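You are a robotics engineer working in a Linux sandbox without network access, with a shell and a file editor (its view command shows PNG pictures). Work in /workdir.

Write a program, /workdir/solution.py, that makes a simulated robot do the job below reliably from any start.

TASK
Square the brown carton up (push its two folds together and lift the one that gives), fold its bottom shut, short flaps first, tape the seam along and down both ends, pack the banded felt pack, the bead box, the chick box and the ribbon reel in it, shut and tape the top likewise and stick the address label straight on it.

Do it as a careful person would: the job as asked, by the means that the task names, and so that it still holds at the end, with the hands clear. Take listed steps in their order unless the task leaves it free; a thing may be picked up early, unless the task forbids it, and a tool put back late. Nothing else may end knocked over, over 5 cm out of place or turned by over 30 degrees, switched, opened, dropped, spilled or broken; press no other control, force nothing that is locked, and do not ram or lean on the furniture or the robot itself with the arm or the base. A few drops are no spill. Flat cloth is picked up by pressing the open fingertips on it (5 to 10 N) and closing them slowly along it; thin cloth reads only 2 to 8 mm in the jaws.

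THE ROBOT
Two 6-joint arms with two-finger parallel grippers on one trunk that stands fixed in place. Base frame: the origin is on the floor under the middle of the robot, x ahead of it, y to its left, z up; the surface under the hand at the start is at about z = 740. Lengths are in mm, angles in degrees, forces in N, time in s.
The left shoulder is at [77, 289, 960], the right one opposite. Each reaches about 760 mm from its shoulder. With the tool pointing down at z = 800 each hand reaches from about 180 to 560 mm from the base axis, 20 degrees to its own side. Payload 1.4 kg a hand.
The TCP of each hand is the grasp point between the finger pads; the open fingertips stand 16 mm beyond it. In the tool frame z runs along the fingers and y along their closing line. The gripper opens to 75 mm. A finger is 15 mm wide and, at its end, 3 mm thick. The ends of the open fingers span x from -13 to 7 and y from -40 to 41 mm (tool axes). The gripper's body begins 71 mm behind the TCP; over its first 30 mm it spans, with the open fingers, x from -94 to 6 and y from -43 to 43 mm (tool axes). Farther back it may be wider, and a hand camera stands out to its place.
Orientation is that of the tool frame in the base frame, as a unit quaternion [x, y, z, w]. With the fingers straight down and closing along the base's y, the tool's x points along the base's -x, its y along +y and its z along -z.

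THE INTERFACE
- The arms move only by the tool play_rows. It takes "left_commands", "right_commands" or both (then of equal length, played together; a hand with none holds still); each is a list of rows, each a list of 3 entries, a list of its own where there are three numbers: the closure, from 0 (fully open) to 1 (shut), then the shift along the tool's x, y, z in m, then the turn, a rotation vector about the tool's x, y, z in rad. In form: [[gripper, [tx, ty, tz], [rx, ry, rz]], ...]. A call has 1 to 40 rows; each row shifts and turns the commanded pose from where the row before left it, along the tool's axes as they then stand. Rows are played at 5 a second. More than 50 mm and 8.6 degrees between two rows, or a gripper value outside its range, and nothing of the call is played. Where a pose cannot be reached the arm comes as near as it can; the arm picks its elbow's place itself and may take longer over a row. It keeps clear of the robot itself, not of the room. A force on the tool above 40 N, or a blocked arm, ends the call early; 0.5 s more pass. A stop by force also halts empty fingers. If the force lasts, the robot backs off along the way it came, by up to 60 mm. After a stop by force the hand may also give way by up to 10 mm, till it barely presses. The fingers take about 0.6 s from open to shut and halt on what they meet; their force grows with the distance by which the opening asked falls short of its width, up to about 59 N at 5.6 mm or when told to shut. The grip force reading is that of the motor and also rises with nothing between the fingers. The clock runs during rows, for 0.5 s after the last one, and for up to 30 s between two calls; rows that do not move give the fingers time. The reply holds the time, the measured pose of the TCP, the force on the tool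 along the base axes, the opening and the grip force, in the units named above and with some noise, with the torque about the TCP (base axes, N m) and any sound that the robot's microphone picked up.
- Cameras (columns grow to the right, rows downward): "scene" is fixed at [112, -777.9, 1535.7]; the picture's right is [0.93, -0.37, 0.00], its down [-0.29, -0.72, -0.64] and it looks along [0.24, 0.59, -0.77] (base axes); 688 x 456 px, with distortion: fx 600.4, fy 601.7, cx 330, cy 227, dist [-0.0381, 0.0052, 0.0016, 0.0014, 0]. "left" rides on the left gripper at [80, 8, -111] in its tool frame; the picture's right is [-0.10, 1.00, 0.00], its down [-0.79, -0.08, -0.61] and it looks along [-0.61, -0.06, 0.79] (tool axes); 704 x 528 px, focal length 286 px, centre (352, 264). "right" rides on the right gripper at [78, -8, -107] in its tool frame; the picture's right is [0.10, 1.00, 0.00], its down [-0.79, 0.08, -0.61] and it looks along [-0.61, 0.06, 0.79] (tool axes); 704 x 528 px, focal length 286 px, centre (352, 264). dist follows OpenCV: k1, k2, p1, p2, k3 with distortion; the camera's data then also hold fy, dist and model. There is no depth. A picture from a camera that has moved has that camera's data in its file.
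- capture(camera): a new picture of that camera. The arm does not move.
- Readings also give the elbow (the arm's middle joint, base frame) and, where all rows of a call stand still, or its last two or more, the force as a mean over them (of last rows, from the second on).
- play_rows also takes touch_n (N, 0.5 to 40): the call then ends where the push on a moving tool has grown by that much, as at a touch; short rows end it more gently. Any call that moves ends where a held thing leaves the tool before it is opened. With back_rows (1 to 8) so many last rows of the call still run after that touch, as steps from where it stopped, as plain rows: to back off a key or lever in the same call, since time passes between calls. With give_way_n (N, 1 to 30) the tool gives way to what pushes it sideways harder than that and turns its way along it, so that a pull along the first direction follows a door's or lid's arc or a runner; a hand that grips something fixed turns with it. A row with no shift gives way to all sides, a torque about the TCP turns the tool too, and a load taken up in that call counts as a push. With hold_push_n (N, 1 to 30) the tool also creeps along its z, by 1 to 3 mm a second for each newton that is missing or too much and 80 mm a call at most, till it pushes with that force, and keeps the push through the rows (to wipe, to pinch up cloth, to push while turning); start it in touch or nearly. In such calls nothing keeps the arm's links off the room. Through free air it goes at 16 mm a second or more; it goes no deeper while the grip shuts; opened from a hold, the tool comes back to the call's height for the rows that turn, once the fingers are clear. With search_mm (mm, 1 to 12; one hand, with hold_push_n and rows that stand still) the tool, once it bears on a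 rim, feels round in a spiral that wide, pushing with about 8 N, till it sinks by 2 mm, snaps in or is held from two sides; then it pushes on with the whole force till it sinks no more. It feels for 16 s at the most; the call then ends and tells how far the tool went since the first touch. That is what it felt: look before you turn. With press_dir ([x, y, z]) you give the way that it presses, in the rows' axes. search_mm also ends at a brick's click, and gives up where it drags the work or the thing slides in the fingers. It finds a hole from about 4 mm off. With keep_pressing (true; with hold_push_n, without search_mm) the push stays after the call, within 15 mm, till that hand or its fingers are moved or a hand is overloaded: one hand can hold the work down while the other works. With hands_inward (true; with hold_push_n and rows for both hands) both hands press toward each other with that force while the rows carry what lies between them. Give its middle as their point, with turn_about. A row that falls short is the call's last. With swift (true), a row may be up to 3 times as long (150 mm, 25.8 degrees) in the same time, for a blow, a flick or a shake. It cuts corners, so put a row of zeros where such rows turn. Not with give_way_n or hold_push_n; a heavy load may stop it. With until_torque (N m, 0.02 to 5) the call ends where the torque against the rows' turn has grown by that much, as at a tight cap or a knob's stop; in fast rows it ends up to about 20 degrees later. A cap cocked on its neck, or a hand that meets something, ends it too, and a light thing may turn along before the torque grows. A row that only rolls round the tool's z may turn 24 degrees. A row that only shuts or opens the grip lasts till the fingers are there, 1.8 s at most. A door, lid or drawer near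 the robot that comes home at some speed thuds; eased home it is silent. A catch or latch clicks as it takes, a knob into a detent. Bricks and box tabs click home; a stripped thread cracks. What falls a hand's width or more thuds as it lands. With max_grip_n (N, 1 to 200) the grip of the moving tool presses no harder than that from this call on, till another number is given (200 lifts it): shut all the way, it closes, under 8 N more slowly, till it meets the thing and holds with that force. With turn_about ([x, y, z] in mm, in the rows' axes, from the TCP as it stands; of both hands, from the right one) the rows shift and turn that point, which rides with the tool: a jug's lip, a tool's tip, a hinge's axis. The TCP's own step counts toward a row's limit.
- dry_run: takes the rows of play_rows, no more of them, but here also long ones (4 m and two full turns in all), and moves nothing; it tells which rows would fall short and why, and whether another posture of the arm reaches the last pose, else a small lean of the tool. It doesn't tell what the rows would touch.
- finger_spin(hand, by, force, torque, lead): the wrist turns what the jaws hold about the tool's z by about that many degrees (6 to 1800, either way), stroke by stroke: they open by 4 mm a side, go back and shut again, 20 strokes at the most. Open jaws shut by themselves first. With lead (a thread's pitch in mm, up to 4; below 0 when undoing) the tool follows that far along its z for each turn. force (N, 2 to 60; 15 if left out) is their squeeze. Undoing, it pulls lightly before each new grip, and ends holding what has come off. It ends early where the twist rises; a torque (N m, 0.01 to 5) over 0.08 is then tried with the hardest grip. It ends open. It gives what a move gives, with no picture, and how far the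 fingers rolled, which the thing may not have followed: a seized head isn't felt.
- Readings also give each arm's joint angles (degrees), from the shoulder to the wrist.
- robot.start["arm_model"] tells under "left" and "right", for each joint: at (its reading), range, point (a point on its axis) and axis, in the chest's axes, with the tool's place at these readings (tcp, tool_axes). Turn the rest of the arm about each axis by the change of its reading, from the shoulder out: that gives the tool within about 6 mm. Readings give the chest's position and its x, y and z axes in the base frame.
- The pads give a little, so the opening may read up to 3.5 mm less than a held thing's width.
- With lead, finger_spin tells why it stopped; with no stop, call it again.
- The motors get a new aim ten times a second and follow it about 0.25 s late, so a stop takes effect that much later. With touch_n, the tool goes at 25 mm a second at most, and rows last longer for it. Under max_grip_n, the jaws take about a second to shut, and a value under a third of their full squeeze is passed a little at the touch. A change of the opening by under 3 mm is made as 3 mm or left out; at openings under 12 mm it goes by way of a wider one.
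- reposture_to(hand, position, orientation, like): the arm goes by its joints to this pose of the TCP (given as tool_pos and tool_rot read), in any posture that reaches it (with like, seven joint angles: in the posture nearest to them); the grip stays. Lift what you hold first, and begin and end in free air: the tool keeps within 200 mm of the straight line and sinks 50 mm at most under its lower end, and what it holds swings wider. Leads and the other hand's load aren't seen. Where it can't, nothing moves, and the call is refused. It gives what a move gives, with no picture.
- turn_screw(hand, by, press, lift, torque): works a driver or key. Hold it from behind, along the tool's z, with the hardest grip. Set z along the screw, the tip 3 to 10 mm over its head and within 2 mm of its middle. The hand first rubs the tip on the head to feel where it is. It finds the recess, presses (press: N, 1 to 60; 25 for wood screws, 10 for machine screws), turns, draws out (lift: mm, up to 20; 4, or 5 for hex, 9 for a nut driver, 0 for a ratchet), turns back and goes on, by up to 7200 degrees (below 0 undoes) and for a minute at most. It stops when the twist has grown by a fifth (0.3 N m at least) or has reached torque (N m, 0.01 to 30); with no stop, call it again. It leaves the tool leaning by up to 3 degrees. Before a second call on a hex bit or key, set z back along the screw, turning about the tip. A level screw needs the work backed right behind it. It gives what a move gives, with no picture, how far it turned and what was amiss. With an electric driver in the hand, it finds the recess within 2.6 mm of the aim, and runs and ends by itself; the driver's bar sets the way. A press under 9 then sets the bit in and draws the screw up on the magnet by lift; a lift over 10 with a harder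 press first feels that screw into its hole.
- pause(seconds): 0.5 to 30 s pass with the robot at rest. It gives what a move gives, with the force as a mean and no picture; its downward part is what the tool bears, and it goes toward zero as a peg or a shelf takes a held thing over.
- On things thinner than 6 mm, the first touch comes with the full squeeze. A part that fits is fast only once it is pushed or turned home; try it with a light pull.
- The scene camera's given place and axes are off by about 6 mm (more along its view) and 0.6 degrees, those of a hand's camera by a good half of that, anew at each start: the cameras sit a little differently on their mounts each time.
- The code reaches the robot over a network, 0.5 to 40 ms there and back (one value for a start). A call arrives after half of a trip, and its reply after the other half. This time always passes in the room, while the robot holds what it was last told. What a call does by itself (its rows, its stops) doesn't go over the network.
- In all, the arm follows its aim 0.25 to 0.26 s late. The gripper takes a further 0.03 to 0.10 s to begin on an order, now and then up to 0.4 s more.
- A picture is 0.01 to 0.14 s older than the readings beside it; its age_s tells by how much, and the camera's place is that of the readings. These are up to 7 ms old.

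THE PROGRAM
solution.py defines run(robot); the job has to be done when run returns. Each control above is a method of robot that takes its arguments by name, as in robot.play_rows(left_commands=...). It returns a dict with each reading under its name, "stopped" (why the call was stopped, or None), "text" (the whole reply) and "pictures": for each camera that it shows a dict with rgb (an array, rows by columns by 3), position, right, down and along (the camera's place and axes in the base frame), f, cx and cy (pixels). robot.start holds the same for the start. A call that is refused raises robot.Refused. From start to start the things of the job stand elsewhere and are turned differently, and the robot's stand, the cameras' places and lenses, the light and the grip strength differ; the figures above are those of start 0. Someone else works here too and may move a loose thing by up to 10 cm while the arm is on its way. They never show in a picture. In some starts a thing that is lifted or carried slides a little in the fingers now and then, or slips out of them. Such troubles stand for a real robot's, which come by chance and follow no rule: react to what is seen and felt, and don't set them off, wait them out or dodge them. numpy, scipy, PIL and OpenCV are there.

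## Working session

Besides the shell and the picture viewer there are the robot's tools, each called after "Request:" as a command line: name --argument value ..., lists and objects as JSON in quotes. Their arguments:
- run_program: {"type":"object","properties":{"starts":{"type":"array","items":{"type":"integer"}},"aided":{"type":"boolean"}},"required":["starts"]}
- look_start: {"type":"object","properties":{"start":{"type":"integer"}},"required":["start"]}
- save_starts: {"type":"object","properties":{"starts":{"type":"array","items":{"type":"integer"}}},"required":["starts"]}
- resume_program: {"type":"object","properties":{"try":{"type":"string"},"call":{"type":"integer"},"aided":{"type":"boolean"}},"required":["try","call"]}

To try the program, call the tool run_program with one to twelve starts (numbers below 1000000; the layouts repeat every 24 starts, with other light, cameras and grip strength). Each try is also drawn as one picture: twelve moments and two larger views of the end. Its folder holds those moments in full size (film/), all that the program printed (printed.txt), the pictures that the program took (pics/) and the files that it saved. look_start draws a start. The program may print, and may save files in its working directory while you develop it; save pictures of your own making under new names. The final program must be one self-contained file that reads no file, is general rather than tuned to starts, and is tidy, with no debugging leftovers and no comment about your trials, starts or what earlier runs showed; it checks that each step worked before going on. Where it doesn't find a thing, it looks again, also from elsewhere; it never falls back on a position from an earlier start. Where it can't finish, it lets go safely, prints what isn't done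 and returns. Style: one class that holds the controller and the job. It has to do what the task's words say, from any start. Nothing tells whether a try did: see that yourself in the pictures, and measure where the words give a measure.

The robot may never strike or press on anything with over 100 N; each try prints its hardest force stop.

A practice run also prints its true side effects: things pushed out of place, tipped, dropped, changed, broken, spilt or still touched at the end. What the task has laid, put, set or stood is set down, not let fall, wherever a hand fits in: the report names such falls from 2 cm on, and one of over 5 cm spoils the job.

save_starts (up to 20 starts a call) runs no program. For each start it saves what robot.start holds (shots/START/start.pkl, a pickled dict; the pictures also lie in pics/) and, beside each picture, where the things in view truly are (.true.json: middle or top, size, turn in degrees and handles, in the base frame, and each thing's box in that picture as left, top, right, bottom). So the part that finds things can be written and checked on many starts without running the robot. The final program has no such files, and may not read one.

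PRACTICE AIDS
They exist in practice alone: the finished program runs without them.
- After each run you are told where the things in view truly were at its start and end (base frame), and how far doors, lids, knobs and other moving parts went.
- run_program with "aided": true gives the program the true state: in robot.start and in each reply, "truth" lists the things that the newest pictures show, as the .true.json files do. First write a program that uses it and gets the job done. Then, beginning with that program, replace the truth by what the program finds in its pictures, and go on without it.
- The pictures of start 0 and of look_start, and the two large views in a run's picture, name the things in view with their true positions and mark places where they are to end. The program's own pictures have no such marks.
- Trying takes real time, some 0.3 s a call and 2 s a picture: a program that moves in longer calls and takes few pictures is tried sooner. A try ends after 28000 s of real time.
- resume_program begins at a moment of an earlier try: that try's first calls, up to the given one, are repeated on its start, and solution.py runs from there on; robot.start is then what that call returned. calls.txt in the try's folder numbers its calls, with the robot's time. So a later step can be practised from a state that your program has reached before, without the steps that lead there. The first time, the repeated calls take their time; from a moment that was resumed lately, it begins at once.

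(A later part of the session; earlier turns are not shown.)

```bash
cd /workdir && cat runs/112_start16/log.txt | cut -c1-200
```

```text
177 366.6    fit carton 2 x1 0.97 [411 -147 2 3 90 90 -0 34 -0 -0 1 -1] d [-14 -17 2]
177 366.6 BOX [401 -143 864] az144  bbf:2 btf:2 fbf:32 lbf:89 rbf:89 rw:88
   left cost 10.6 margin 14 z [0.25 -0.36 -0.90] [0.25 -0.36 -0.90] x [-0.65 -0.75 0.12] [-0.65 -0.75 0.12] steps [0 0 0 0 0 0 0 0 0 0 0 0 0]
   right cost 1.5 margin 13 z [0.61 0.76 -0.21] [0.61 0.76 -0.21] x [-0.65 0.33 -0.69] [-0.65 0.33 -0.69] steps [0 0 0 0 0 0 0 0 0 0 0 0 0]
180 374.4    fit carton 2 x1 0.95 [409 -147 -1 2 90 90 1 32 -1 -0 1 0] d [-3 0 -1]
k 1 [11 95 102] F[-0.4 0.3 0.9] [9 -80 39] F[0.3 0.6 -0.4] 182 376.2 BOX [401 -144 864] az144  bbf:2 btf:2 fbf:32 ftf:1 lbf:89 rbf:89 rw:88
k 1 [11 95 103] F[-0.8 0.5 1.5] [9 -80 36] F[0.6 0.2 -0.1] 184 377.0 BOX [401 -144 864] az144  bbf:2 btf:2 fbf:32 ftf:1 lbf:89 rbf:89 rw:88
k 2 [9 83 106] F[-0.9 -0.6 1.1] [9 -77 37] F[0.2 1.2 -0.8] 186 378.4 BOX [402 -143 864] az144  bbf:5 btf:2 fbf:32 ftf:1 lbf:89 rbf:89 rw:88
k 3 [13 64 96] F[-0.3 -2.7 -0.7] [8 -83 21] F[0.3 3.7 0.3] 188 379.5 BOX [402 -138 877] az147 x[0.84 -0.54 0.00]z[0.11 0.17 -0.98] bbf:7 btf:2 fbf:32 lbf:89 rbf:89 rw:87
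k 3 [15 65 95] F[-0.2 -2.4 -0.5] [9 -83 21] F[0.1 3.2 1.4] 190 380.3 BOX [402 -138 877] az147 x[0.84 -0.54 -0.00]z[0.11 0.17 -0.98] bbf:7 btf:2 fbf:32 lbf:89 rbf:89 rw:87
k 3 [14 68 98] F[0.1 -2.3 -0.4] [8 -82 25] F[-0.4 1.9 1.6] 192 381.1 BOX [403 -139 874] az146 x[0.83 -0.56 0.00]z[0.09 0.13 -0.99] bbf:7 btf:2 fbf:32 lbf:89 rbf:89 rw:87
k 4 [14 65 89] F[0.2 -3.9 -1.7] [8 -83 20] F[0.2 3.8 2.4] 194 382.3 BOX [403 -138 879] az145 x[0.82 -0.57 0.01]z[0.13 0.17 -0.98] bbf:7 btf:2 fbf:32 lbf:89 rbf:89 rw:87
k 4 [15 65 87] F[-0.1 -4.1 -0.9] [8 -83 21] F[0.6 3.6 3.2] 196 383.1 BOX [403 -138 879] az145 x[0.82 -0.57 0.01]z[0.13 0.17 -0.98] bbf:7 btf:2 fbf:32 lbf:89 rbf:89 rw:87
k 4 [14 65 86] F[-0.7 -4.6 -0.2] [8 -83 20] F[0.2 3.4 2.8] 198 383.8 BOX [405 -139 881] az146 x[0.82 -0.57 0.02]z[0.14 0.17 -0.97] bbf:7 btf:2 fbf:32 lbf:89 rbf:89 rw:87
k 5 [13 65 85] F[-0.4 -5.9 -1.6] [7 -83 19] F[0.1 3.0 2.5] 200 384.8 BOX [405 -139 882] az146 x[0.83 -0.56 0.02]z[0.15 0.18 -0.97] bbf:7 btf:2 fbf:32 lbf:89 rbf:89 rw:87
k 5 [14 61 89] F[0.2 -7.1 -2.1] [8 -83 19] F[0.2 5.0 2.5] 202 386.1 BOX [403 -140 880] az145 x[0.82 -0.57 0.01]z[0.14 0.19 -0.97] bbf:9 btf:2 fbf:32 lbf:89 rbf:89 rw:87
k 5 [13 57 92] F[0.2 -7.3 -2.7] [8 -84 15] F[0.6 6.3 4.0] 204 386.9 BOX [405 -140 881] az144 x[0.81 -0.59 0.00]z[0.16 0.22 -0.96] bbf:10 btf:2 fbf:32 lbf:89 rbf:89 rw:87
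k 6 [12 61 86] F[-0.2 -8.4 -3.9] [8 -83 19] F[0.0 7.4 4.1] 206 388.2 BOX [407 -143 879] az142 x[0.79 -0.61 0.00]z[0.15 0.19 -0.97] bbf:11 btf:2 fbf:32 lbf:89 rbf:89 rw:87
k 6 [12 61 86] F[-0.7 -10.0 -4.2] [7 -82 22] F[0.3 9.0 4.5] 208 389.2 BOX [405 -142 877] az144 x[0.80 -0.59 0.00]z[0.12 0.16 -0.98] bbf:14 btf:2 fbf:32 lbf:89 rbf:89 rw:87
k 6 [9 19 105] F[-1.3 -6.7 -4.2] [8 -77 40] F[0.4 5.0 4.3] 210 390.1 BOX [399 -139 864] az147  bbf:33 btf:2 fbf:32 ftf:1 lbf:89 rbf:89 rw:87
k 7 [-7 -14 83] F[1.4 -0.5 -3.5] [12 -85 49] F[-0.1 -1.6 0.4] 212 391.5 BOX [406 -130 869] az148 x[0.85 -0.53 -0.00]z[-0.03 -0.05 -1.00] bbf:22 fbf:32 ftf:1 lbf:89 rbf:89 rw:87
k 7 [5 7 68] F[1.9 -0.8 -2.7] [8 -107 32] F[0.1 -2.0 -0.6] 214 393.1 BOX [417 -115 876] az148 x[0.84 -0.54 -0.00]z[-0.11 -0.17 -0.98] bbf:20 fbf:32 ftf:1 lbf:89 rbf:89 rw:87
k 7 [11 10 70] F[1.2 -0.3 -1.2] [6 -108 25] F[-0.2 -2.8 -0.3] 216 394.1 BOX [418 -117 876] az147 x[0.84 -0.54 -0.00]z[-0.10 -0.15 -0.98] bbf:18 fbf:32 ftf:1 lbf:89 rbf:89 rw:87
k 8 [15 10 68] F[1.4 -0.8 -2.4] [6 -112 24] F[-0.4 -3.8 -0.5] 218 395.3 BOX [419 -115 877] az147 x[0.84 -0.54 -0.00]z[-0.11 -0.17 -0.98] bbf:18 fbf:32 ftf:1 lbf:89 rbf:89 rw:87
k 9 [16 2 63] F[2.9 -2.2 -5.2] [5 -118 21] F[-0.1 -3.1 0.4] 220 396.5 BOX [423 -110 878] az147 x[0.84 -0.54 -0.00]z[-0.13 -0.19 -0.97] bbf:26 fbf:32 ftf:1 lbf:89 rbf:89 rw:87
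k 10 [17 -8 60] F[4.5 -3.9 -8.6] [4 -128 24] F[-0.1 -3.7 0.9] 222 397.6 BOX [428 -102 874] az147 x[0.84 -0.54 -0.00]z[-0.13 -0.20 -0.97] bbf:34 btf:11 fbf:28 ftf:1 lbf:89 rbf:89 rw:87
k 13 [14 58 117] F[-0.6 0.5 0.8] [1 -115 32] F[0.3 -2.1 1.0] 225 415.3 BOX [409 -133 866] az147 x[0.84 -0.54 0.00]z[-0.02 -0.03 -1.00] bbf:13 fbf:28 ftf:1 lbf:89 rbf:89 rw:87
   left cost 4.0 margin 29 z [0.11 -0.62 -0.78] [0.11 -0.62 -0.78] x [-0.98 -0.19 0.01] [-0.98 -0.19 0.01] steps []
   right cost 1.5 margin 16 z [0.25 0.36 -0.90] [0.25 0.36 -0.90] x [-0.86 -0.34 -0.38] [-0.86 -0.34 -0.38] steps []
228 420.1    fit carton 2 x1 0.55 [401 -110 -11 8 90 90 39 29 -0 -0 1 -1] d [-11 38 -11]
228 420.1    fit carton 2 x11 0.96 [399 -80 13 2 90 90 17 30 0 -0 1 -2] d [-12 67 13]
228 420.1 BOX [388 -79 864] az157  bbf:16 fbf:28 ftf:1 lbf:89 rbf:89 rw:88
   right cost 3.1 margin 11 z [0.12 0.27 -0.96] [0.19 0.23 -0.96] x [-0.92 0.39 0.00] [-0.78 0.63 0.00] steps [0 5 5 5 0]
231 427.7    fit carton 1 x1 0.93 [400 -78 -0 2 90 90 15 28 0 -0 1 -2] d [0 2 -0]
k 4 [-367 388 179] F[0.2 0.4 -0.3] [13 67 91] F[0.3 -0.3 1.3] 236 434.0 BOX [416 -125 864] az142  bbf:17 btf:1 fbf:28 lbf:89 rbf:89 rw:87
k 5 [-367 388 179] F[0.2 0.4 -0.3] [12 47 152] F[0.1 -0.7 1.9] 239 436.9 BOX [416 -125 864] az142  bbf:17 btf:1 fbf:28 lbf:89 rbf:89 rw:87
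   left cost 4.0 margin 27 z [0.11 -0.62 -0.78] [0.11 -0.62 -0.78] x [-0.98 -0.19 0.01] [-0.98 -0.19 0.01] steps []
   right cost 1.5 margin 17 z [0.25 0.36 -0.90] [0.25 0.36 -0.90] x [-0.72 -0.56 -0.42] [-0.72 -0.56 -0.42] steps []
242 440.0    fit carton 2 x1 0.95 [426 -130 1 3 90 90 19 29 0 -5 -0 -2] d [1 -0 1]
242 440.0 BOX [416 -125 864] az142  bbf:17 btf:1 fbf:28 lbf:89 rbf:89 rw:87
   left cost 11.8 margin 11 z [0.25 -0.36 -0.90] [0.25 -0.36 -0.90] x [-0.65 -0.75 0.12] [-0.65 -0.75 0.12] steps [0 0 0 0 0 0 0 0 0 0 0 0 0]
   right cost 0.8 margin 14 z [0.61 0.76 -0.21] [0.61 0.76 -0.21] x [-0.74 0.46 -0.48] [-0.74 0.46 -0.48] steps [0 0 0 0 0 0 0 0 0 0 0 0 0]
245 448.1    fit carton 2 x1 0.96 [423 -129 -0 3 90 90 16 28 0 -5 -0 -1] d [-3 1 -0]
k 1 [15 93 104] F[-0.7 0.5 0.8] [9 -81 38] F[0.0 2.5 -0.5] 247 449.9 BOX [416 -125 864] az142  bbf:17 fbf:28 ftf:1 lbf:89 rbf:89 rw:87
k 2 [14 82 107] F[-0.5 0.5 1.2] [9 -78 36] F[0.2 1.7 -0.4] 249 451.0 BOX [416 -125 864] az143  bbf:17 fbf:28 ftf:1 lbf:89 rbf:89 rw:87
k 3 [13 75 107] F[-0.1 0.4 1.5] [9 -78 36] F[0.4 1.1 -0.3] 251 451.8 BOX [416 -125 864] az143  bbf:17 fbf:28 ftf:1 lbf:89 rbf:89 rw:87
k 4 [10 67 105] F[-0.6 -0.6 0.9] [9 -77 36] F[0.5 1.6 -0.2] 253 452.9 BOX [416 -125 864] az143  bbf:20 fbf:28 ftf:1 lbf:89 rbf:89 rw:87
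k 5 [7 53 103] F[0.3 -2.7 -1.6] [9 -77 36] F[0.0 2.8 -0.7] 255 454.5 BOX [417 -126 864] az143  bbf:32 fbf:28 ftf:1 lbf:89 rbf:89 rw:87
k 5 [11 54 100] F[-0.1 -2.0 -0.8] [9 -77 36] F[-0.3 1.6 -1.2] 257 455.4 BOX [417 -126 864] az143  bbf:32 fbf:28 ftf:1 lbf:88 rbf:89 rw:87
k 5 [11 55 100] F[-0.6 -1.5 -0.0] [9 -77 37] F[-0.0 1.8 0.3] 259 456.2 BOX [416 -126 864] az143  bbf:32 fbf:28 ftf:1 lbf:88 rbf:89 rw:87
k 6 [8 57 91] F[-0.3 -3.4 -1.8] [9 -77 37] F[-0.1 2.6 0.7] 261 457.4 BOX [416 -126 864] az143  bbf:35 fbf:28 ftf:1 lbf:88 rbf:89 rw:87
k 6 [11 53 95] F[-0.2 -3.7 -1.6] [9 -77 37] F[0.1 2.3 1.4] 263 458.4 BOX [416 -126 864] az143  bbf:36 fbf:28 ftf:1 lbf:88 rbf:89 rw:87
k 7 [14 50 92] F[0.2 -3.8 -2.5] [9 -77 37] F[0.1 2.2 1.8] 265 459.4 BOX [416 -126 864] az143  bbf:40 fbf:28 ftf:1 lbf:88 rbf:89 rw:87
k 7 [14 45 92] F[-0.4 -3.9 -2.3] [9 -77 37] F[0.2 2.6 2.2] 267 460.1 BOX [416 -126 864] az143  bbf:43 fbf:28 ftf:1 lbf:88 rbf:89 rw:87
k 8 [13 39 85] F[-0.2 -3.6 -3.6] [9 -77 37] F[-0.2 2.3 0.6] 269 461.1 BOX [416 -127 864] az143  bbf:52 fbf:28 ftf:1 lbf:88 rbf:89 rw:87
k 9 [14 32 72] F[-0.5 -2.4 -4.4] [9 -77 37] F[-0.4 1.8 0.1] 271 462.3 BOX [416 -127 864] az143  bbf:66 fbf:28 ftf:1 lbf:88 rbf:89 rw:87
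k 10 [14 29 61] F[-0.2 -1.4 -5.5] [9 -77 38] F[-0.7 1.7 -0.5] 273 463.5 BOX [416 -127 864] az143  bbf:77 fbf:28 ftf:1 lbf:88 rbf:89 rw:87
k 13 [13 78 120] F[-0.5 0.2 0.8] [9 -96 35] F[-0.1 -1.5 -0.2] 276 481.4 BOX [413 -131 864] az143  bbf:46 fbf:28 ftf:2 lbf:89 rbf:89 rw:87
   left cost 4.0 margin 26 z [0.11 -0.62 -0.78] [0.11 -0.62 -0.78] x [-0.98 -0.19 0.01] [-0.98 -0.19 0.01] steps []
   right cost 1.5 margin 17 z [0.25 0.36 -0.90] [0.25 0.36 -0.90] x [-0.72 -0.56 -0.42] [-0.72 -0.56 -0.42] steps []
279 486.0    fit carton 2 x1 0.93 [422 -131 1 1 90 90 48 30 -1 -5 1 -2] d [-5 -1 1]
279 486.0    fit carton 2 x1 0.93 [422 -131 1 1 90 90 48 30 -1 -5 1 -2] d [-5 -1 1]
279 486.0 BOX [413 -130 864] az143  bbf:46 fbf:28 lbf:89 rbf:89 rw:87
   left cost 1.5 margin 19 z [-0.00 -1.00 0.02] [-0.00 -1.00 0.02] x [-0.87 -0.01 -0.49] [-0.87 -0.01 -0.49] steps [0 0 0 0 0 0 0 0 0 0 0 0 0]
   right cost 5.1 margin 12 z [0.14 0.18 -0.97] [0.14 0.18 -0.97] x [-0.10 0.98 0.16] [-0.10 0.98 0.16] steps [0 0 0 0 0 0 0 0 0 0 0 0 0]
282 492.6    fit carton 2 x1 0.93 [424 -132 -0 1 90 90 45 29 -1 -5 1 -1] d [2 -1 -0]
k 1 [6 92 32] F[0.5 -0.4 0.1] [7 -88 107] F[-0.4 0.3 -0.4] 284 494.2 BOX [413 -130 864] az143  bbf:46 fbf:28 lbf:89 rbf:89 rw:87
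k 1 [7 91 33] F[0.6 -0.5 0.4] [8 -88 107] F[-0.5 0.2 -0.4] 286 495.0 BOX [413 -130 864] az143  bbf:46 fbf:28 lbf:89 rbf:89 rw:87
k 2 [8 88 35] F[0.6 -0.4 0.4] [6 -76 108] F[-0.3 -0.1 -0.0] 288 496.0 BOX [413 -130 864] az143  bbf:46 fbf:28 lbf:89 rbf:89 rw:87
k 3 [8 88 38] F[0.3 -0.5 0.4] [6 -67 109] F[-0.0 0.1 -0.5] 290 497.0 BOX [413 -130 864] az143  bbf:46 fbf:28 lbf:89 rbf:89 rw:87
k 4 [8 88 39] F[0.4 -0.5 0.2] [6 -60 106] F[-0.1 0.1 0.0] 292 498.0 BOX [413 -130 864] az143  bbf:46 fbf:28 lbf:89 rbf:89 rw:87
k 5 [8 88 39] F[0.4 -0.6 0.1] [8 -51 103] F[-0.2 0.4 -0.3] 294 498.9 BOX [413 -130 864] az143  bbf:46 fbf:28 lbf:89 rbf:89 rw:87
k 6 [7 84 39] F[0.3 -2.6 -0.2] [7 -40 95] F[-0.1 1.8 -1.9] 296 500.1 BOX [413 -130 864] az143  bbf:46 fbf:40 ftf:2 lbf:89 rbf:89 rw:87
k 7 [7 83 38] F[0.1 -3.3 -0.4] [7 -32 87] F[-0.3 2.2 -3.3] 298 501.1 BOX [413 -131 864] az143  bbf:46 fbf:51 ftf:2 lbf:89 rbf:89 rw:87
k 7 [7 84 39] F[-0.0 -2.4 -0.4] [7 -32 87] F[-0.4 1.6 -2.0] 300 501.9 BOX [413 -131 864] az143  bbf:46 fbf:51 ftf:2 lbf:89 rbf:89 rw:87
k 7 [7 84 38] F[0.0 -1.7 -1.5] [7 -33 88] F[-0.5 1.2 -1.0] 302 502.7 BOX [413 -131 864] az143  bbf:46 fbf:51 ftf:2 lbf:89 rbf:89 rw:87
k 8 [7 85 35] F[-0.1 -0.1 -0.5] [7 -29 82] F[-0.5 1.7 -3.6] 304 503.7 BOX [413 -130 864] az143  bbf:46 btf:1 fbf:57 ftf:1 lbf:89 rbf:89 rw:87
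k 9 [9 91 35] F[0.2 0.2 0.1] [7 -24 70] F[-0.4 1.3 -5.8] 306 505.1 BOX [413 -130 864] az143  bbf:46 btf:1 fbf:69 ftf:1 lbf:89 rbf:89 rw:87
k 10 [10 95 35] F[0.3 0.2 0.4] [8 -22 61] F[-0.4 0.9 -8.2] 308 506.3 BOX [413 -130 864] az143  bbf:46 btf:1 fbf:78 ftf:1 lbf:89 rbf:89 rw:87
k 13 [8 108 37] F[0.1 -0.1 0.1] [10 -72 119] F[-0.1 -0.5 1.3] 311 524.0 BOX [414 -126 864] az143  bbf:46 btf:1 fbf:46 lbf:89 rbf:89 rw:87
   left cost 3.9 margin 27 z [0.11 -0.62 -0.78] [0.11 -0.62 -0.78] x [-0.98 -0.19 0.01] [-0.98 -0.19 0.01] steps []
   right cost 1.5 margin 17 z [0.25 0.36 -0.90] [0.25 0.36 -0.90] x [-0.72 -0.56 -0.42] [-0.72 -0.56 -0.42] steps []
314 528.2    fit carton 2 x1 0.94 [421 -127 0 -1 90 90 47 46 -0 -5 1 -2] d [-1 4 0]
314 528.2 BOX [414 -126 864] az143  bbf:46 btf:1 fbf:46 lbf:89 rbf:89 rw:87
314 528.2 == step 6 fold the bottom's long flaps cpu 20
```

```bash
cd /workdir && python3 - <<'E'
from ed import *
sub(60,'on_flap(self.box, name, 0, -14, off','on_flap(self.box, name, 0, -9, off',
'''            return [fold_knot(self.box, name, deg, radius, force,
''','''            return [fold_knot(self.box, name, deg, radius, force, 0.6 if any(rests.values()) else 0.25,
''')
sub(20,'def fold_knot(box, name, deg, radius, force, blocks):','def fold_knot(box, name, deg, radius, force, rub, blocks):',
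'and a little toward its crease, lest they slip off its edge."""','and by a share of that toward its crease."""',
'0.25 * force * cos(deg) * inward','rub * force * cos(deg) * inward')
sub('x3.py','fold_knot(box,names[h],d,r,f,g','fold_knot(box,names[h],d,r,f,.25,g')
E
sed -i 's/loud(g); go(g,6,7)/g.fold_long()/' solution.py
```

```text
(no output)
```

Request:
resume_program --try "107_start16" --call 174 --aided true

```text
start 16: the program ran to its end; ended at 417 s after 52 calls; force stops 0; side effects: none; picture: runs/113_start16/film.png
truly, at the start (base frame, mm): brown carton middle [491.0, -267.0, 742.0], turned -20.0 degrees; banded felt pack middle [532.0, 167.0, 753.0], turned -68.0 degrees; brown carton inside top [477.0, -307.0, 818.0], turned -20.0 degrees; bead box middle [384.0, -63.0, 754.0], turned 158.0 degrees; chick box middle [454.0, 33.0, 757.0], turned -11.0 degrees; ribbon reel middle [377.0, 174.0, 752.0], turned 122.0 degrees; address label middle [656.0, 50.0, 815.0], turned -117.0 degrees; brown carton left wall middle [458.0, -256.0, 748.0], turned to 2.0 degrees (shut 90.0, open 0.0); brown carton left bottom flap middle [430.0, -333.0, 748.0], turned to 0.0 degrees (shut 90.0, open 0.0); brown carton left top flap middle [485.0, -178.0, 748.0], turned to 0.0 degrees (shut 90.0, open 0.0); brown carton front bottom flap middle [462.0, -349.0, 742.0], turned to 0.0 degrees (shut 90.0, open 0.0); brown carton front top flap middle [520.0, -186.0, 742.0], turned to 0.0 degrees (shut 90.0, open 0.0); brown carton back wall middle [632.0, -318.0, 751.0], turned to 178.0 degrees (shut 90.0, open 0.0); brown carton back bottom flap middle [603.0, -399.0, 751.0], turned to 0.0 degrees (shut 90.0, open 0.0); brown carton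 back top flap middle [661.0, -236.0, 751.0], turned to 0.0 degrees (shut 90.0, open 0.0); brown carton right top flap middle [693.0, -252.0, 744.0], turned to -0.0 degrees (shut 90.0, open 0.0)
truly, at the end (base frame, mm): brown carton middle [352.0, -209.0, 864.0], turned -32.0 degrees; banded felt pack middle [532.0, 167.0, 753.0], turned -68.0 degrees; bead box middle [357.0, 87.0, 754.0], turned -179.0 degrees; chick box middle [454.0, 33.0, 757.0], turned -10.0 degrees; ribbon reel middle [377.0, 174.0, 752.0], turned 122.0 degrees; address label middle [656.0, 50.0, 815.0], turned -117.0 degrees; brown carton back bottom flap middle [425.0, -105.0, 939.0], turned to 44.3 degrees (shut 90.0, open 0.0); brown carton front bottom flap middle [363.0, -192.0, 945.0], turned to 31.8 degrees (shut 90.0, open 0.0); brown carton left bottom flap middle [333.0, -108.0, 909.0], turned to 88.8 degrees (shut 90.0, open 0.0); brown carton right bottom flap middle [459.0, -184.0, 909.0], turned to 89.4 degrees (shut 90.0, open 0.0); brown carton back wall middle [439.0, -82.0, 864.0], turned to 92.5 degrees (shut 90.0, open 0.0); brown carton left wall middle [301.0, -86.0, 864.0], turned to 87.5 degrees (shut 90.0, open 0.0); brown carton right wall middle [491.0, -205.0, 864.0], turned to 87.5 degrees (shut 90.0, open 0.0); brown carton back top flap middle [439.0, -83.0, 778.0], turned to 0.9 degrees (shut 90.0, open 0.0); brown carton left top flap middle [301.0, -87.0, 782.0], turned to 0.3 degrees (shut 90.0, open 0.0); brown carton front top flap middle [353.0, -209.0, 778.0], turned to 1.2 degrees (shut 90.0, open 0.0)
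truly, parts that move: brown carton left wall turns from 90 (shut) to 0 (open) degrees: 2 at the start, 2 to 88.1 on the way, 87.5 at the end; brown carton left bottom flap turns from 90 (shut) to 0 (open) degrees: 0 at the start, 0 to 88.8 on the way, 88.8 at the end; brown carton left top flap turns from 90 (shut) to 0 (open) degrees: 0 at the start, 0 to 0.3 on the way, 0.3 at the end; brown carton front bottom flap turns from 90 (shut) to 0 (open) degrees: 0 at the start, 0 to 31.8 on the way, 31.8 at the end; brown carton front top flap turns from 90 (shut) to 0 (open) degrees: 0 at the start, 0 to 2.4 on the way, 1.2 at the end; brown carton back wall turns from 90 (shut) to 0 (open) degrees: 178 at the start, 91.9 to 178 on the way, 92.5 at the end; brown carton back bottom flap turns from 90 (shut) to 0 (open) degrees: 0 at the start, 0 to 76.3 on the way, 44.3 at the end; brown carton back top flap turns from 90 (shut) to 0 (open) degrees: 0 at the start, 0 to 1.5 on the way, 0.9 at the end
```

```bash
cd /workdir && cat runs/113_start16/log.txt | cut -c1-200
```

```text
177 366.7    fit carton 2 x1 0.96 [412 -147 2 3 90 90 0 34 0 -0 1 -1] d [-13 -17 2]
177 366.7 BOX [401 -143 864] az144  bbf:2 btf:2 fbf:32 lbf:89 rbf:89 rw:88
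180 374.3    fit carton 2 x1 0.95 [409 -147 -0 2 90 90 1 32 -1 -0 1 0] d [-3 0 -0]
k 1 [12 95 103] F[-0.6 0.3 0.8] [10 -80 43] F[-0.3 0.8 -1.3] 182 376.2 BOX [401 -144 864] az144  bbf:2 btf:2 fbf:32 ftf:1 lbf:89 rbf:89 rw:88
k 2 [9 84 104] F[-0.3 -1.2 0.1] [9 -77 42] F[0.1 2.3 -1.0] 184 377.5 BOX [402 -143 864] az144  bbf:4 btf:2 fbf:32 ftf:1 lbf:89 rbf:89 rw:88
k 2 [9 84 105] F[0.0 -1.0 0.4] [9 -77 42] F[-0.2 1.3 -1.7] 186 378.3 BOX [402 -143 864] az144  bbf:4 btf:2 fbf:32 ftf:1 lbf:89 rbf:89 rw:88
k 3 [16 75 92] F[-0.5 -3.3 -0.2] [8 -79 38] F[0.1 3.4 -1.6] 188 379.5 BOX [397 -139 868] az149 x[0.86 -0.52 0.00]z[0.03 0.04 -1.00] bbf:9 btf:2 fbf:32 lbf:89 rbf:89 rw:87
k 3 [21 73 99] F[-0.3 -3.5 0.3] [8 -79 38] F[0.0 2.8 -1.6] 190 380.5 BOX [397 -139 868] az149 x[0.86 -0.52 0.00]z[0.03 0.04 -1.00] bbf:9 btf:2 fbf:32 lbf:89 rbf:89 rw:87
k 3 [23 72 103] F[-0.3 -3.6 0.6] [8 -79 38] F[-0.1 2.4 -1.6] 192 381.3 BOX [397 -139 868] az149 x[0.86 -0.52 0.00]z[0.03 0.04 -1.00] bbf:9 btf:2 fbf:32 lbf:89 rbf:89 rw:87
k 4 [16 65 92] F[-0.6 -4.6 -1.2] [8 -83 29] F[-0.7 2.9 -0.7] 194 382.5 BOX [403 -139 875] az148 x[0.84 -0.54 -0.00]z[0.09 0.14 -0.99] bbf:10 btf:1 fbf:32 lbf:89 rbf:89 rw:87
k 4 [16 64 95] F[-0.1 -5.0 -1.2] [8 -83 29] F[-0.7 3.6 0.2] 196 383.2 BOX [403 -139 875] az147 x[0.84 -0.54 0.00]z[0.09 0.14 -0.99] bbf:10 btf:1 fbf:32 lbf:89 rbf:89 rw:87
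k 5 [17 66 89] F[-0.2 -5.7 -1.6] [7 -83 29] F[-1.0 3.2 0.9] 198 384.2 BOX [403 -139 875] az147 x[0.84 -0.54 -0.00]z[0.09 0.14 -0.99] bbf:10 btf:1 fbf:32 lbf:89 rbf:89 rw:87
k 5 [18 63 92] F[-0.3 -6.8 -1.7] [7 -83 28] F[-0.6 5.8 0.9] 200 385.2 BOX [402 -140 876] az147 x[0.84 -0.54 0.00]z[0.09 0.14 -0.99] bbf:12 btf:1 fbf:32 lbf:89 rbf:89 rw:87
k 5 [19 60 95] F[-0.2 -7.6 -2.2] [7 -83 29] F[-0.2 8.0 1.2] 202 386.1 BOX [402 -139 875] az147 x[0.84 -0.55 0.00]z[0.09 0.14 -0.99] bbf:14 btf:1 fbf:32 lbf:89 rbf:89 rw:87
k 6 [22 59 92] F[-0.4 -8.4 -3.6] [7 -83 29] F[0.1 9.5 1.0] 204 387.1 BOX [402 -139 875] az147 x[0.84 -0.55 0.00]z[0.09 0.14 -0.99] bbf:17 btf:1 fbf:32 ftf:1 lbf:89 rbf:89 rw:87
k 6 [18 34 97] F[-0.3 -7.3 -4.3] [8 -82 31] F[0.5 10.0 1.3] 206 388.0 BOX [400 -138 874] az147 x[0.84 -0.55 0.00]z[0.08 0.12 -0.99] bbf:40 btf:1 fbf:32 ftf:2 lbf:89 rbf:89 rw:88
k 6 [18 33 87] F[-1.0 -5.3 -3.0] [9 -80 36] F[0.6 6.7 1.5] 208 389.0 BOX [395 -136 870] az150 x[0.87 -0.50 0.00]z[0.05 0.08 -1.00] bbf:51 btf:1 fbf:32 ftf:2 lbf:89 rbf:89 rw:88
k 7 [19 40 85] F[0.2 -4.6 -3.0] [8 -76 43] F[0.1 3.1 1.5] 210 390.0 BOX [393 -139 864] az152  bbf:51 btf:2 fbf:32 ftf:1 lbf:89 rbf:89 rw:88
k 7 [19 40 85] F[0.1 -4.1 -2.0] [8 -77 43] F[0.4 3.4 2.5] 212 390.8 BOX [396 -140 864] az151  bbf:51 btf:1 fbf:32 ftf:1 lbf:89 rbf:89 rw:87
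k 7 [19 40 85] F[-0.2 -3.8 -1.1] [8 -77 43] F[0.2 3.0 2.8] 214 391.6 BOX [396 -141 864] az151  bbf:51 btf:1 fbf:32 ftf:1 lbf:89 rbf:89 rw:87
k 8 [19 40 85] F[0.3 -4.1 -2.2] [7 -77 42] F[0.1 4.2 2.7] 216 392.7 BOX [398 -144 864] az149  bbf:52 btf:1 fbf:32 ftf:1 lbf:89 rbf:89 rw:87
k 9 [19 34 76] F[0.8 -4.3 -3.7] [7 -77 42] F[-0.1 4.5 2.2] 218 393.9 BOX [398 -144 864] az149  bbf:62 btf:1 fbf:32 ftf:1 lbf:89 rbf:89 rw:87
k 10 [19 29 64] F[1.0 -3.6 -4.9] [7 -77 42] F[-0.5 4.2 1.6] 220 395.1 BOX [399 -144 864] az148  bbf:75 btf:1 fbf:32 ftf:1 lbf:89 rbf:89 rw:87
k 13 [20 79 116] F[-1.0 0.6 1.2] [4 -97 39] F[-0.8 -3.5 0.7] 223 412.8 BOX [396 -146 864] az148  bbf:44 btf:1 fbf:32 ftf:1 lbf:89 rbf:89 rw:88
226 417.2    fit carton 2 x1 0.94 [404 -147 4 1 90 90 46 34 -1 -0 1 -1] d [-8 -0 4]
226 417.2 BOX [396 -145 864] az148  bbf:44 btf:1 fbf:32 ftf:1 lbf:89 rbf:89 rw:88
```

```bash
cd /workdir; python3 vw.py 107 22 230 231; ls runs/107_start22/film | head -20; python3 - <<'E'
import cv2,glob
f=sorted(glob.glob('/workdir/runs/107_start22/film/*'))[-1]; i=cv2.imread(f); print(f,i.shape); cv2.imwrite('/workdir/v/p.png',i)
E
```

```text
00_0s.png
01_24s.png
02_75s.png
03_100s.png
04_128s.png
05_191s.png
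06_251s.png
07_367s.png
08_462s.png
09_569s.png
10_777s.png
11_819s.png
/workdir/runs/107_start22/film/11_819s.png (400, 640, 3)
```

View /workdir/v/o.png

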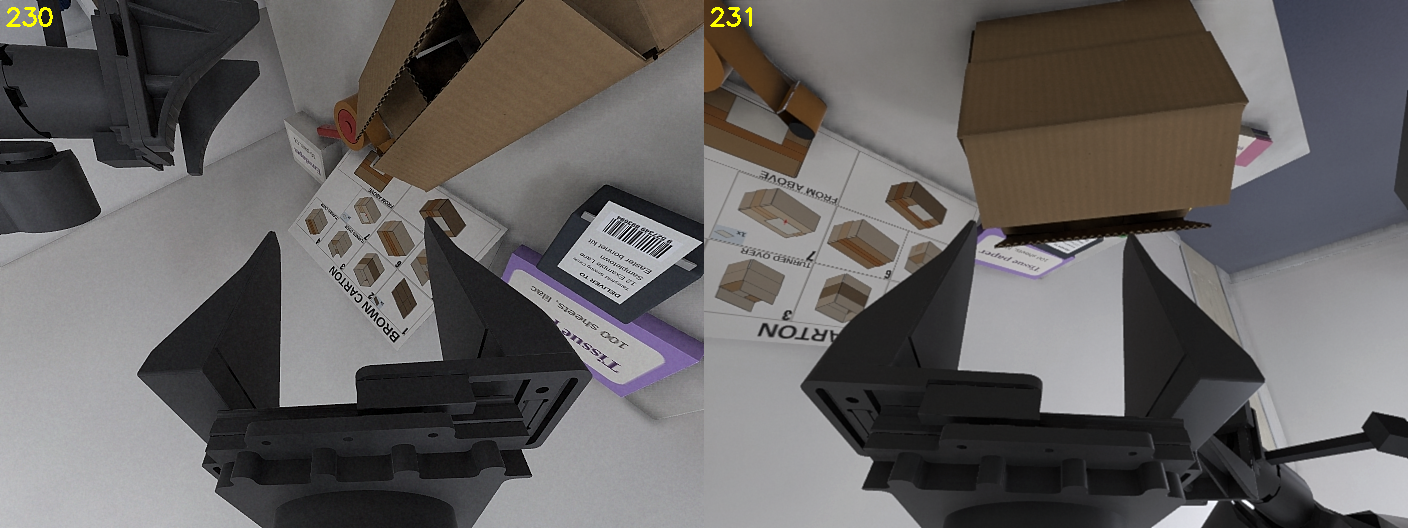

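View /workdir/v/p.png

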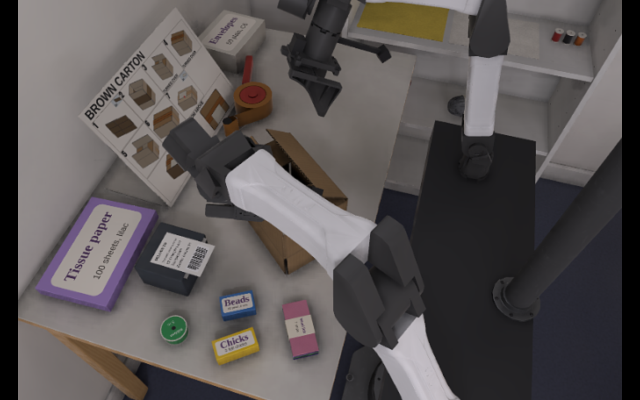

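```bash
cd /workdir && cat src/80_pack.py && grep -n -A14 -E "^def (bulk|between|patch|disc|spots|footprint)" src/28_sight.py | head -120
```

```text
    # ------------------------------------------------------------------ the goods

    def plan_pick(self, hand, name, place, lean):
        """A way down to a thing, which the jaws take across its width; the hand leans by so much at the most."""
        centre, axes, half = bulk(name, place)[name]
        slanted = lean > 0
        tilt, roll, spin, aside = combinations(np.arange(-lean, lean + 1, 4), range(-20, 21, 10) if slanted else (0,), spins(half),
                                               (-1, 0, 1) if slanted and half[0] > half[1] else (0,))
        tool = axes @ turn(Z, spin) @ DOWN @ turn(Y, tilt) @ turn(X, roll)
        tip = TIP + times(np.where(half[0] > half[1], 9, 2), X)
        depth = np.minimum(13 + np.abs(roll) / 2 + np.abs(tilt) / 10, 2 * half[2] - 5 - np.abs(roll) / 2 - 10 * np.abs(sin(tilt)))
        place = centre + times(half[2] - depth, Z) + times(aside * (half[0] - 17), axes[:, 0])
        knots = [dict(place=place + times(height, unit(Z - tool[:, :, 2])), axes=tool, blocks=self.surroundings(name),
                      dislike=np.abs(tilt) / 6 + np.abs(roll) / 3 + 6 * np.abs(aside)) for height in (80, 40, 0)]
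        return self.plan(hand, knots, tip, min(2 * half[1] + 22, STROKE), PARKED, rigid=True, touching=True)

    def grip_on(self, hand, name, q):
        """The pose that a thing takes in the tool's frame when the jaws shut on it at these joint angles."""
        position, tool = self.pose(hand, q)
        return tool.T @ (self.blocks[name][0] - position) * vec(1, 0, 1), frame(tool[2] * vec(1, 0, 1), X + 0.01 * Z)

    def pick(self, hand, name, lean):
        """Take a thing and lift it."""
        way = self.approach(name, lambda: {hand: self.plan_pick(hand, name, self.places[name], lean)})[hand]
        self.follow({hand: way}, [1], mm=15)
        self.settle(hand, way["q"][2])
        half, (point, held) = GOODS[name], self.grip_on(hand, name, self.angles(hand))
        squeeze, least = (9, 2 * half[1] - 18) if name == "felt pack" else (20, 2 * half[2] - 4)
        if not least < self.jaws(hand, 0, max_grip_n=squeeze) < 2 * half[1] + 4:
            self.let_go(hand, way["opening"])
            self.follow({hand: way}, [1, 0], mm=20)
            raise Trouble(f"the fingers missed the {name}")
        balls, self.way_back = filled(half), way
        self.hold(hand, name, (point, held), np.column_stack([point + balls[:, :3] @ held.T, balls[:, 3]]))
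        self.follow({hand: way}, [1, 0], mm=20)

    def plan_set(self, hand, name, grip, place):
        """A way on which a held thing comes down on the table."""
        (point, held), (centre, axes, half) = grip, bulk(name, place)[name]
        knots = [dict(place=centre + height * Z, axes=axes @ turn(Z, spins(half)) @ held.T, blocks=self.surroundings("table", name))
                 for height in (70, 20, 0)]
        return self.plan(hand, knots, point, 2 * half[1] + 14, PARKED, rigid=True)

    def pickers(self, name, place):
        """The ways of those hands that can take a thing at a place nearly as well as either, the best first."""
        ways = {hand: self.plan_pick(hand, name, place, MOST_LEAN) for hand in SIDE}
        hands = sorted(filter(ways.get, SIDE), key=lambda hand: ways[hand]["cost"])
        return {hand: ways[hand] for hand in hands if ways[hand]["cost"] < ways[hands[0]]["cost"] + 6 + 10 * self.attempt}

    def draw_clear(self, name):
        """Press on a thing that the jaws can't get at, and draw it to where they can."""

        def planner(hand):
            (centre, _, half), start = self.blocks[name], self.places[name]
            goals = (vec(*place[:2], start[2]) for place in islice(self.free_places(name, [], start), 0, 200, 4))
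            goal = next((goal for goal in goals if self.pickers(name, goal)), start)
            blocks, tools = self.surroundings(name), ATTITUDES[ATTITUDES[:, 2, 2] < -cos(55)]
            steps = ((0, 60, 0), (0, 4, 0), (0, 0, 5), (0.5, 0, 5), (1, 0, 5), (1, 4, 0), (1, 60, 0))
            return self.plan(hand, [press_knot(centre + share * (goal - start) + (half[2] + height) * Z, Z, force, blocks, tools)
                                    for share, height, force in steps], TIP, 0, PARKED, touching=True)

        self.follow(self.approach(name, lambda: self.best_hand(planner)), range(1, 7))
        self.locate(name)

    def move_thing(self, name, places):
        """Take a thing to the first of some places that a hand can bring it to."""
        grips = {hand: self.grip_on(hand, name, way["q"][2]) for hand, way in self.pickers(name, self.places[name]).items()}
        if not grips:
            return self.draw_clear(name)
        for place in places:
            for hand, grip in grips.items():
                if self.plan_set(hand, name, grip, place):
                    self.pick(hand, name, MOST_LEAN)
                    return self.set_down(hand, chain([place], places))
        raise NoWay(f"there is no room for the {name}")

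    def set_down(self, hand, places):
        """Set a held thing down at the first of some places that the hand can reach, else where it was taken."""
        name, grip = self.held[hand]
        ways = ((self.plan_set(hand, name, grip, place), place) for place in places)
        way, place = next((pair for pair in ways if pair[0]), (self.way_back, self.places[name]))
        self.park(OTHER[hand])
        self.arrive({hand: {**way, "opening": 0}})
        self.follow({hand: way}, [1], mm=15)
        self.settle(hand, way["q"][2])
        self.let_go(hand, way["opening"])
        self.note(name, place)
        self.follow({hand: way}, [1, 0], mm=20)

    def plan_stow(self, box, name, grip):
        """A way on which the right hand lowers a thing into the carton.

        The short flaps will sweep both ends of the carton, so the things lie in two stacks across its middle. The
        hand nearly fills the carton; it leans so as to reach the sides.
        """
        (centre, axes), (point, held), half = box, grip, GOODS[name]
        side, out, under = STOWAGE[name]
        floor = TABLE + FLOOR + (2 * GOODS[under][2] if under else 0)
        last = axes @ turn(X, side * 18) @ frame(-Z, -X)
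        place = vec(*centre[:2], floor + 3 + np.abs(last[2] @ held) @ half) + axes @ vec(6, side * out, 0) - last @ (point * Z)
        blocks = self.surroundings("carton") + open_carton(box, dict.fromkeys(FLAPS, 0))
        knots = []
        for height in (205, 170, 135, 105, 80, 60, 40, 22, 0):
            pitch, ahead, back, rise = combinations(np.arange(0, height / 5 + 1, 5), np.arange(0, height / 6 + 1, 8),
                                                    np.linspace(0, min(5 + height / 3, out), 4), (0,) if height else (0, 3, 6, 9, 12))
            knots.append(dict(place=place + times(height + rise, Z) + times(ahead, axes[:, 0]) - times(side * back, axes[:, 1]),
                              axes=axes @ turn(X, side * 18) @ turn(Y, -pitch) @ frame(-Z, -X), blocks=blocks,
                              dislike=rise / 3 + 3 * back * (height == 0)))
        way = self.plan("right", knots, 0 * Z, 2 * half[1] + 7, PARKED)
        return way and {**way, "opening": 0}

    def stow(self):
        name, grip = self.held["right"]
        ways = self.approach("carton", lambda: {"right": self.plan_stow(self.box, name, grip)})
        self.follow(ways, [1, 2], mm=16)
        trim = self.track(ways, range(3, 9), gain=0.5, most=4, mm=12)
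        self.let_go("right", 2 * GOODS[name][1] + 7)
        self.forget(name)
        self.follow(ways, range(7, -1, -1), trim=trim, mm=16)

    def handovers(self, name):
        """Places beside the carton from which the right hand can take a thing upright."""
        for y, x, azimuth in zip(*combinations((-40, -70, -10, 20), (400, 370, 430), (-20, -45, 5, 30, -70))):
            if self.ashore(bulk(name, (x, y, azimuth))[name]) > 10 and self.plan_pick("right", name, (x, y, azimuth), 0):
                yield vec(x, y, azimuth)

    def shows_inside(self, name, view):
        """Whether a thing's colour shows inside the open carton."""
        pixels = np.argwhere(view.mask(name))[:, ::-1]
        origin, axes = view.camera(self.error[view.hand])
        rays = view.rays(pixels) @ axes.T
        rim = origin + times((self.box[0][2] + HALF_HEIGHT - origin[2]) / rays[:, 2], rays)
        return (np.abs((rim - self.box[0]) @ self.box[1]) < OUTSIDE + 5 * Z).all(1).sum() > 120

    def look_inside(self, name):
        self.park("left")
        return self.shows_inside(name, *self.overview(self.box[0] + 20 * Z, ["right"], 0))

    def pack(self, name):
        if self.attempt and self.look_inside(name):
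            return self.forget(name)
        self.bring(PACKING[:2], PACKING[2])
        for _ in range(3):
            if not self.plan_pick("right", name, self.places[name], 0):
                self.move_thing(name, chain(self.handovers(name), self.free_places(name, [], WORK)))
        self.pick("right", name, 0)
        self.stow()
        if not (self.shows_inside(name, self.view("right")) or self.look_inside(name)):
            self.note(name, self.places[name])
            raise Trouble(f"the {name} doesn't show in the carton")
38:def disc(centre, radius, half_height):
39-    return [(centre, turn(Z, deg), vec(1.017 * radius * cos(15), 1.017 * radius * sin(15), half_height)) for deg in range(0, 180, 30)]
40-
41-
42-def panels(skew, upper, lower):
43-    """Blocks for the walls and flaps of a carton, about its middle; the flaps' angles come in the order of FLAPS."""
44-    across, blocks = heading(90 - skew), []
45-    for (axis, sign), up, down in zip(FLAPS.values(), upper, lower):
46-        out = sign * (np.cross(across, Z), Y)[axis]
47-        middle = sign * (HALF_LENGTH * X, HALF_WIDTH * across)[axis] + out * CARD / 2
48-        half, height = ((HALF_WIDTH, SHORT_CREASE), (HALF_LENGTH, HALF_HEIGHT))[axis]
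49-        blocks.append((middle, frame(Z, out), vec(CARD / 2, half, height)))
50-        for end, deg in ((1, up), (-1, down)):
51-            way = end * cos(deg) * Z - sin(deg) * out
52-            blocks.append((middle + end * height * Z + way * FLAP / 2, frame(way, cos(deg) * out + end * sin(deg) * Z),
--
87:def footprint(block):
88-    """A level block drawn out up and down without end."""
89-    centre, axes, half = block
90-    return centre, axes, np.where(np.abs(axes[2]) > 0.9, 2000, half)
91-
92-
93:def spots(block):
94-    """Points spread over a level block."""
95-    centre, axes, half = block
96-    x, y = combinations(np.linspace(-1, 1, 7), np.linspace(-1, 1, 5))
97-    return centre + times(x * half[0], axes[:, 0]) + times(y * half[1], axes[:, 1])
98-
99-
100:def patch(place, first, last, half_width):
101-    """A piece of the table and all above it, from first to last along the heading of a place."""
102-    origin, axes = on_table(place)
103-    return origin + axes[:, 0] * (first + last) / 2, axes, vec((last - first) / 2, half_width, 2000)
104-
105-
106:def between(start, goal, share, pivot=HALF_WIDTH * X):
107-    """The place of a thing on its way to another, as it turns about a point of its own: the flat carton's middle."""
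108-    first, last = (place[:2] + (turn(Z, place[2]) @ pivot)[:2] for place in (start, goal))
109-    azimuth = start[2] + share * (goal[2] - start[2])
110-    return vec(*first + share * (last - first) - (turn(Z, azimuth) @ pivot)[:2], azimuth)
111-
112-
113:def bulk(name, place):
114-    """The blocks that the arms have to keep clear of, for a thing at a place."""
115-    origin, axes = on_table(place)
116-    if name == "gun":
117-        return gun_blocks(lying_gun(place))
118-    if name == "feeder":
119-        return {name: (origin + FEEDER[2] * Z, axes, FEEDER), "feeder label": (origin + axes @ LABEL_PLACE, axes, LABEL)}
120-    if name == "flat carton":
121-        return {"carton": (origin + axes @ vec(HALF_WIDTH, 0, 6), axes, vec(186, 124, 6))}
122-    return {name: (origin + GOODS[name][2] * Z, axes, GOODS[name])}
123-
124-
125-def carton_model(box, angles):
126-    """What fit needs to know of the opened carton; its angles are its skew and those of its upper and lower flaps."""
127-    centre, axes = box
```

```bash
cd /workdir && python3 - <<'E'
from ed import *
cut(80,'    def draw_clear(self, name):','    def move_thing','''    def draw_clear(self, name, takeable):
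        """Press on a thing that the jaws can't get at, and draw it to a place nearby at which they can."""
        others = [footprint(block) for block in self.surroundings("table", "back", name)]
        tools, push = ATTITUDES[ATTITUDES[:, 2, 2] < -cos(55)], 12 if name == "gun" else 5

        def room(place):
            blocks = bulk(name, place).values()
            return min(min(block_gaps(spots(block), others).min(), self.ashore(block) or -99) for block in blocks)

        def planner():
            start = self.places[name]
            centre, _, half = next(iter(bulk(name, start).values()))
            shifts = [length * heading(deg) for length in (60, 100, 140, 180) for deg in (180, 150, 210, 120, 240, 90, 270, 30, 330)]
            for shift in shifts:
                if min(room(start + share * shift) for share in (0.3, 0.6, 1)) > min(room(start), 15) - 2 and takeable(start + 0.7 * shift):
                    knots = [press_knot(centre + share * shift + (half[2] + height) * Z, Z, force, self.within_reach(name), tools)
                             for share, height, force in ((0, 60, 0), (0, 4, 0), (0, 0, push), (0.5, 0, push), (1, 0, push), (0.9, 4, 0), (0.9, 60, 0))]
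                    return self.best_hand(lambda hand: self.plan(hand, knots, TIP, 0, PARKED, touching=True))
            raise NoWay(f"the {name} lies out of reach")

        self.follow(self.approach(name, planner), range(1, 7))
        self.locate(name)

''')
sub(80,'return self.draw_clear(name)','return self.draw_clear(name, lambda place: self.pickers(name, place))')
sub(30,'''    def forget(self, *names):''','''    def within_reach(self, *without):
        """The surroundings for a hand that has to go as far out as it can; what stands at the back leans away from it."""
        centre, axes, half = self.blocks["back"]
        return self.surroundings("back", *without) + [(centre + 70 * X, axes, half)]

    def forget(self, *names):''')
sub(70,'''        centre, axes, half = self.blocks["back"]
        others = self.surroundings("gun", "table", "back") + [(centre + 70 * X, axes, half)]
        knots, crowding = [], 0
''','''        others, knots, crowding = self.within_reach("gun", "table"), [], 0
''','''        way = self.grasp_gun(planner)
        self.follow({"right": way}, range(2, 9)''','''        if not planner(self.places["gun"]):
            return self.draw_clear("gun", planner)
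        way = self.grasp_gun(planner)
        self.follow({"right": way}, range(2, 9)''')
E
cat > solution.py <<'E'
import sys; sys.path.insert(0,'/workdir')
from x3 import *
@guarded
def run(robot):
    g=Dev(robot,None,at=(107,236,22)); loud(g); g.watch=1
    print(g.places['gun'],g.blocks['back'][0])
    t=time.time()
    go(g,7,8); print(time.time()-t)
E
./fk.sh 2>&1 | cut -c1-220 | head -40
```

```text
   right cost 3.1 margin 33 z [0.63 0.00 -0.78] [0.63 0.00 -0.78] x [-0.75 -0.26 -0.61] [-0.75 -0.26 -0.61] steps [0 0 0 0 0 0]
   right cost 3.1 margin 33 z [0.63 0.00 -0.78] [0.63 0.00 -0.78] x [-0.75 -0.26 -0.61] [-0.75 -0.26 -0.61] steps [0 0 0 0 0 0]
k6 [0 0 0][-0 -0 0] 1601 3130.0 BOX [443 -109 864] az140  bbf:52 btf:1 fbf:52 ftf:1 lbf:89 rbf:87 rw:90
Trouble while trying to turn the tape gun to the hand: the hands find no way to look.
   left cost 3.6 margin 30 z [0.11 -0.62 -0.78] [0.11 -0.62 -0.78] x [-0.98 -0.19 0.01] [-0.98 -0.19 0.01] steps []
   right cost 1.6 margin 22 z [0.25 0.36 -0.90] [0.25 0.36 -0.90] x [-0.72 -0.56 -0.42] [-0.72 -0.56 -0.42] steps []
   right cost 3.1 margin 33 z [0.63 0.00 -0.78] [0.63 0.00 -0.78] x [-0.75 -0.26 -0.61] [-0.75 -0.26 -0.61] steps [0 0 0 0 0 0]
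   right cost 3.1 margin 33 z [0.63 0.00 -0.78] [0.63 0.00 -0.78] x [-0.75 -0.26 -0.61] [-0.75 -0.26 -0.61] steps [0 0 0 0 0 0]
k6 [0 0 0][-0 -0 0] 1611 3151.2 BOX [443 -109 864] az140  bbf:52 btf:1 fbf:52 ftf:1 lbf:89 rbf:87 rw:90
Trouble while trying to turn the tape gun to the hand: the hands find no way to look.
   left cost 3.6 margin 30 z [0.11 -0.62 -0.78] [0.11 -0.62 -0.78] x [-0.98 -0.19 0.01] [-0.98 -0.19 0.01] steps []
   right cost 1.6 margin 22 z [0.25 0.36 -0.90] [0.25 0.36 -0.90] x [-0.72 -0.56 -0.42] [-0.72 -0.56 -0.42] steps []
   right cost 3.1 margin 33 z [0.63 0.00 -0.78] [0.63 0.00 -0.78] x [-0.75 -0.26 -0.61] [-0.75 -0.26 -0.61] steps [0 0 0 0 0 0]
   right cost 3.1 margin 33 z [0.63 0.00 -0.78] [0.63 0.00 -0.78] x [-0.75 -0.26 -0.61] [-0.75 -0.26 -0.61] steps [0 0 0 0 0 0]
k6 [0 0 0][-0 -0 0] 1621 3172.4 BOX [443 -109 864] az140  bbf:52 btf:1 fbf:52 ftf:1 lbf:89 rbf:87 rw:90
Trouble while trying to turn the tape gun to the hand: the hands find no way to look.
   left cost 3.6 margin 30 z [0.11 -0.62 -0.78] [0.11 -0.62 -0.78] x [-0.98 -0.19 0.01] [-0.98 -0.19 0.01] steps []
   right cost 1.6 margin 22 z [0.25 0.36 -0.90] [0.25 0.36 -0.90] x [-0.72 -0.56 -0.42] [-0.72 -0.56 -0.42] steps []
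Trouble while trying to take the tape gun: 5 attempts to turn the tape gun to the hand have failed.
   left cost 3.6 margin 30 z [0.11 -0.62 -0.78] [0.11 -0.62 -0.78] x [-0.98 -0.19 0.01] [-0.98 -0.19 0.01] steps []
   right cost 1.6 margin 22 z [0.25 0.36 -0.90] [0.25 0.36 -0.90] x [-0.72 -0.56 -0.42] [-0.72 -0.56 -0.42] steps []
Trouble while trying to tape the bottom: 5 attempts to take the tape gun have failed.
   left cost 3.6 margin 30 z [0.11 -0.62 -0.78] [0.11 -0.62 -0.78] x [-0.98 -0.19 0.01] [-0.98 -0.19 0.01] steps []
   right cost 1.6 margin 22 z [0.25 0.36 -0.90] [0.25 0.36 -0.90] x [-0.72 -0.56 -0.42] [-0.72 -0.56 -0.42] steps []
FAIL Trouble('5 attempts to tape the bottom have failed') [('achieve', 2229)]
```

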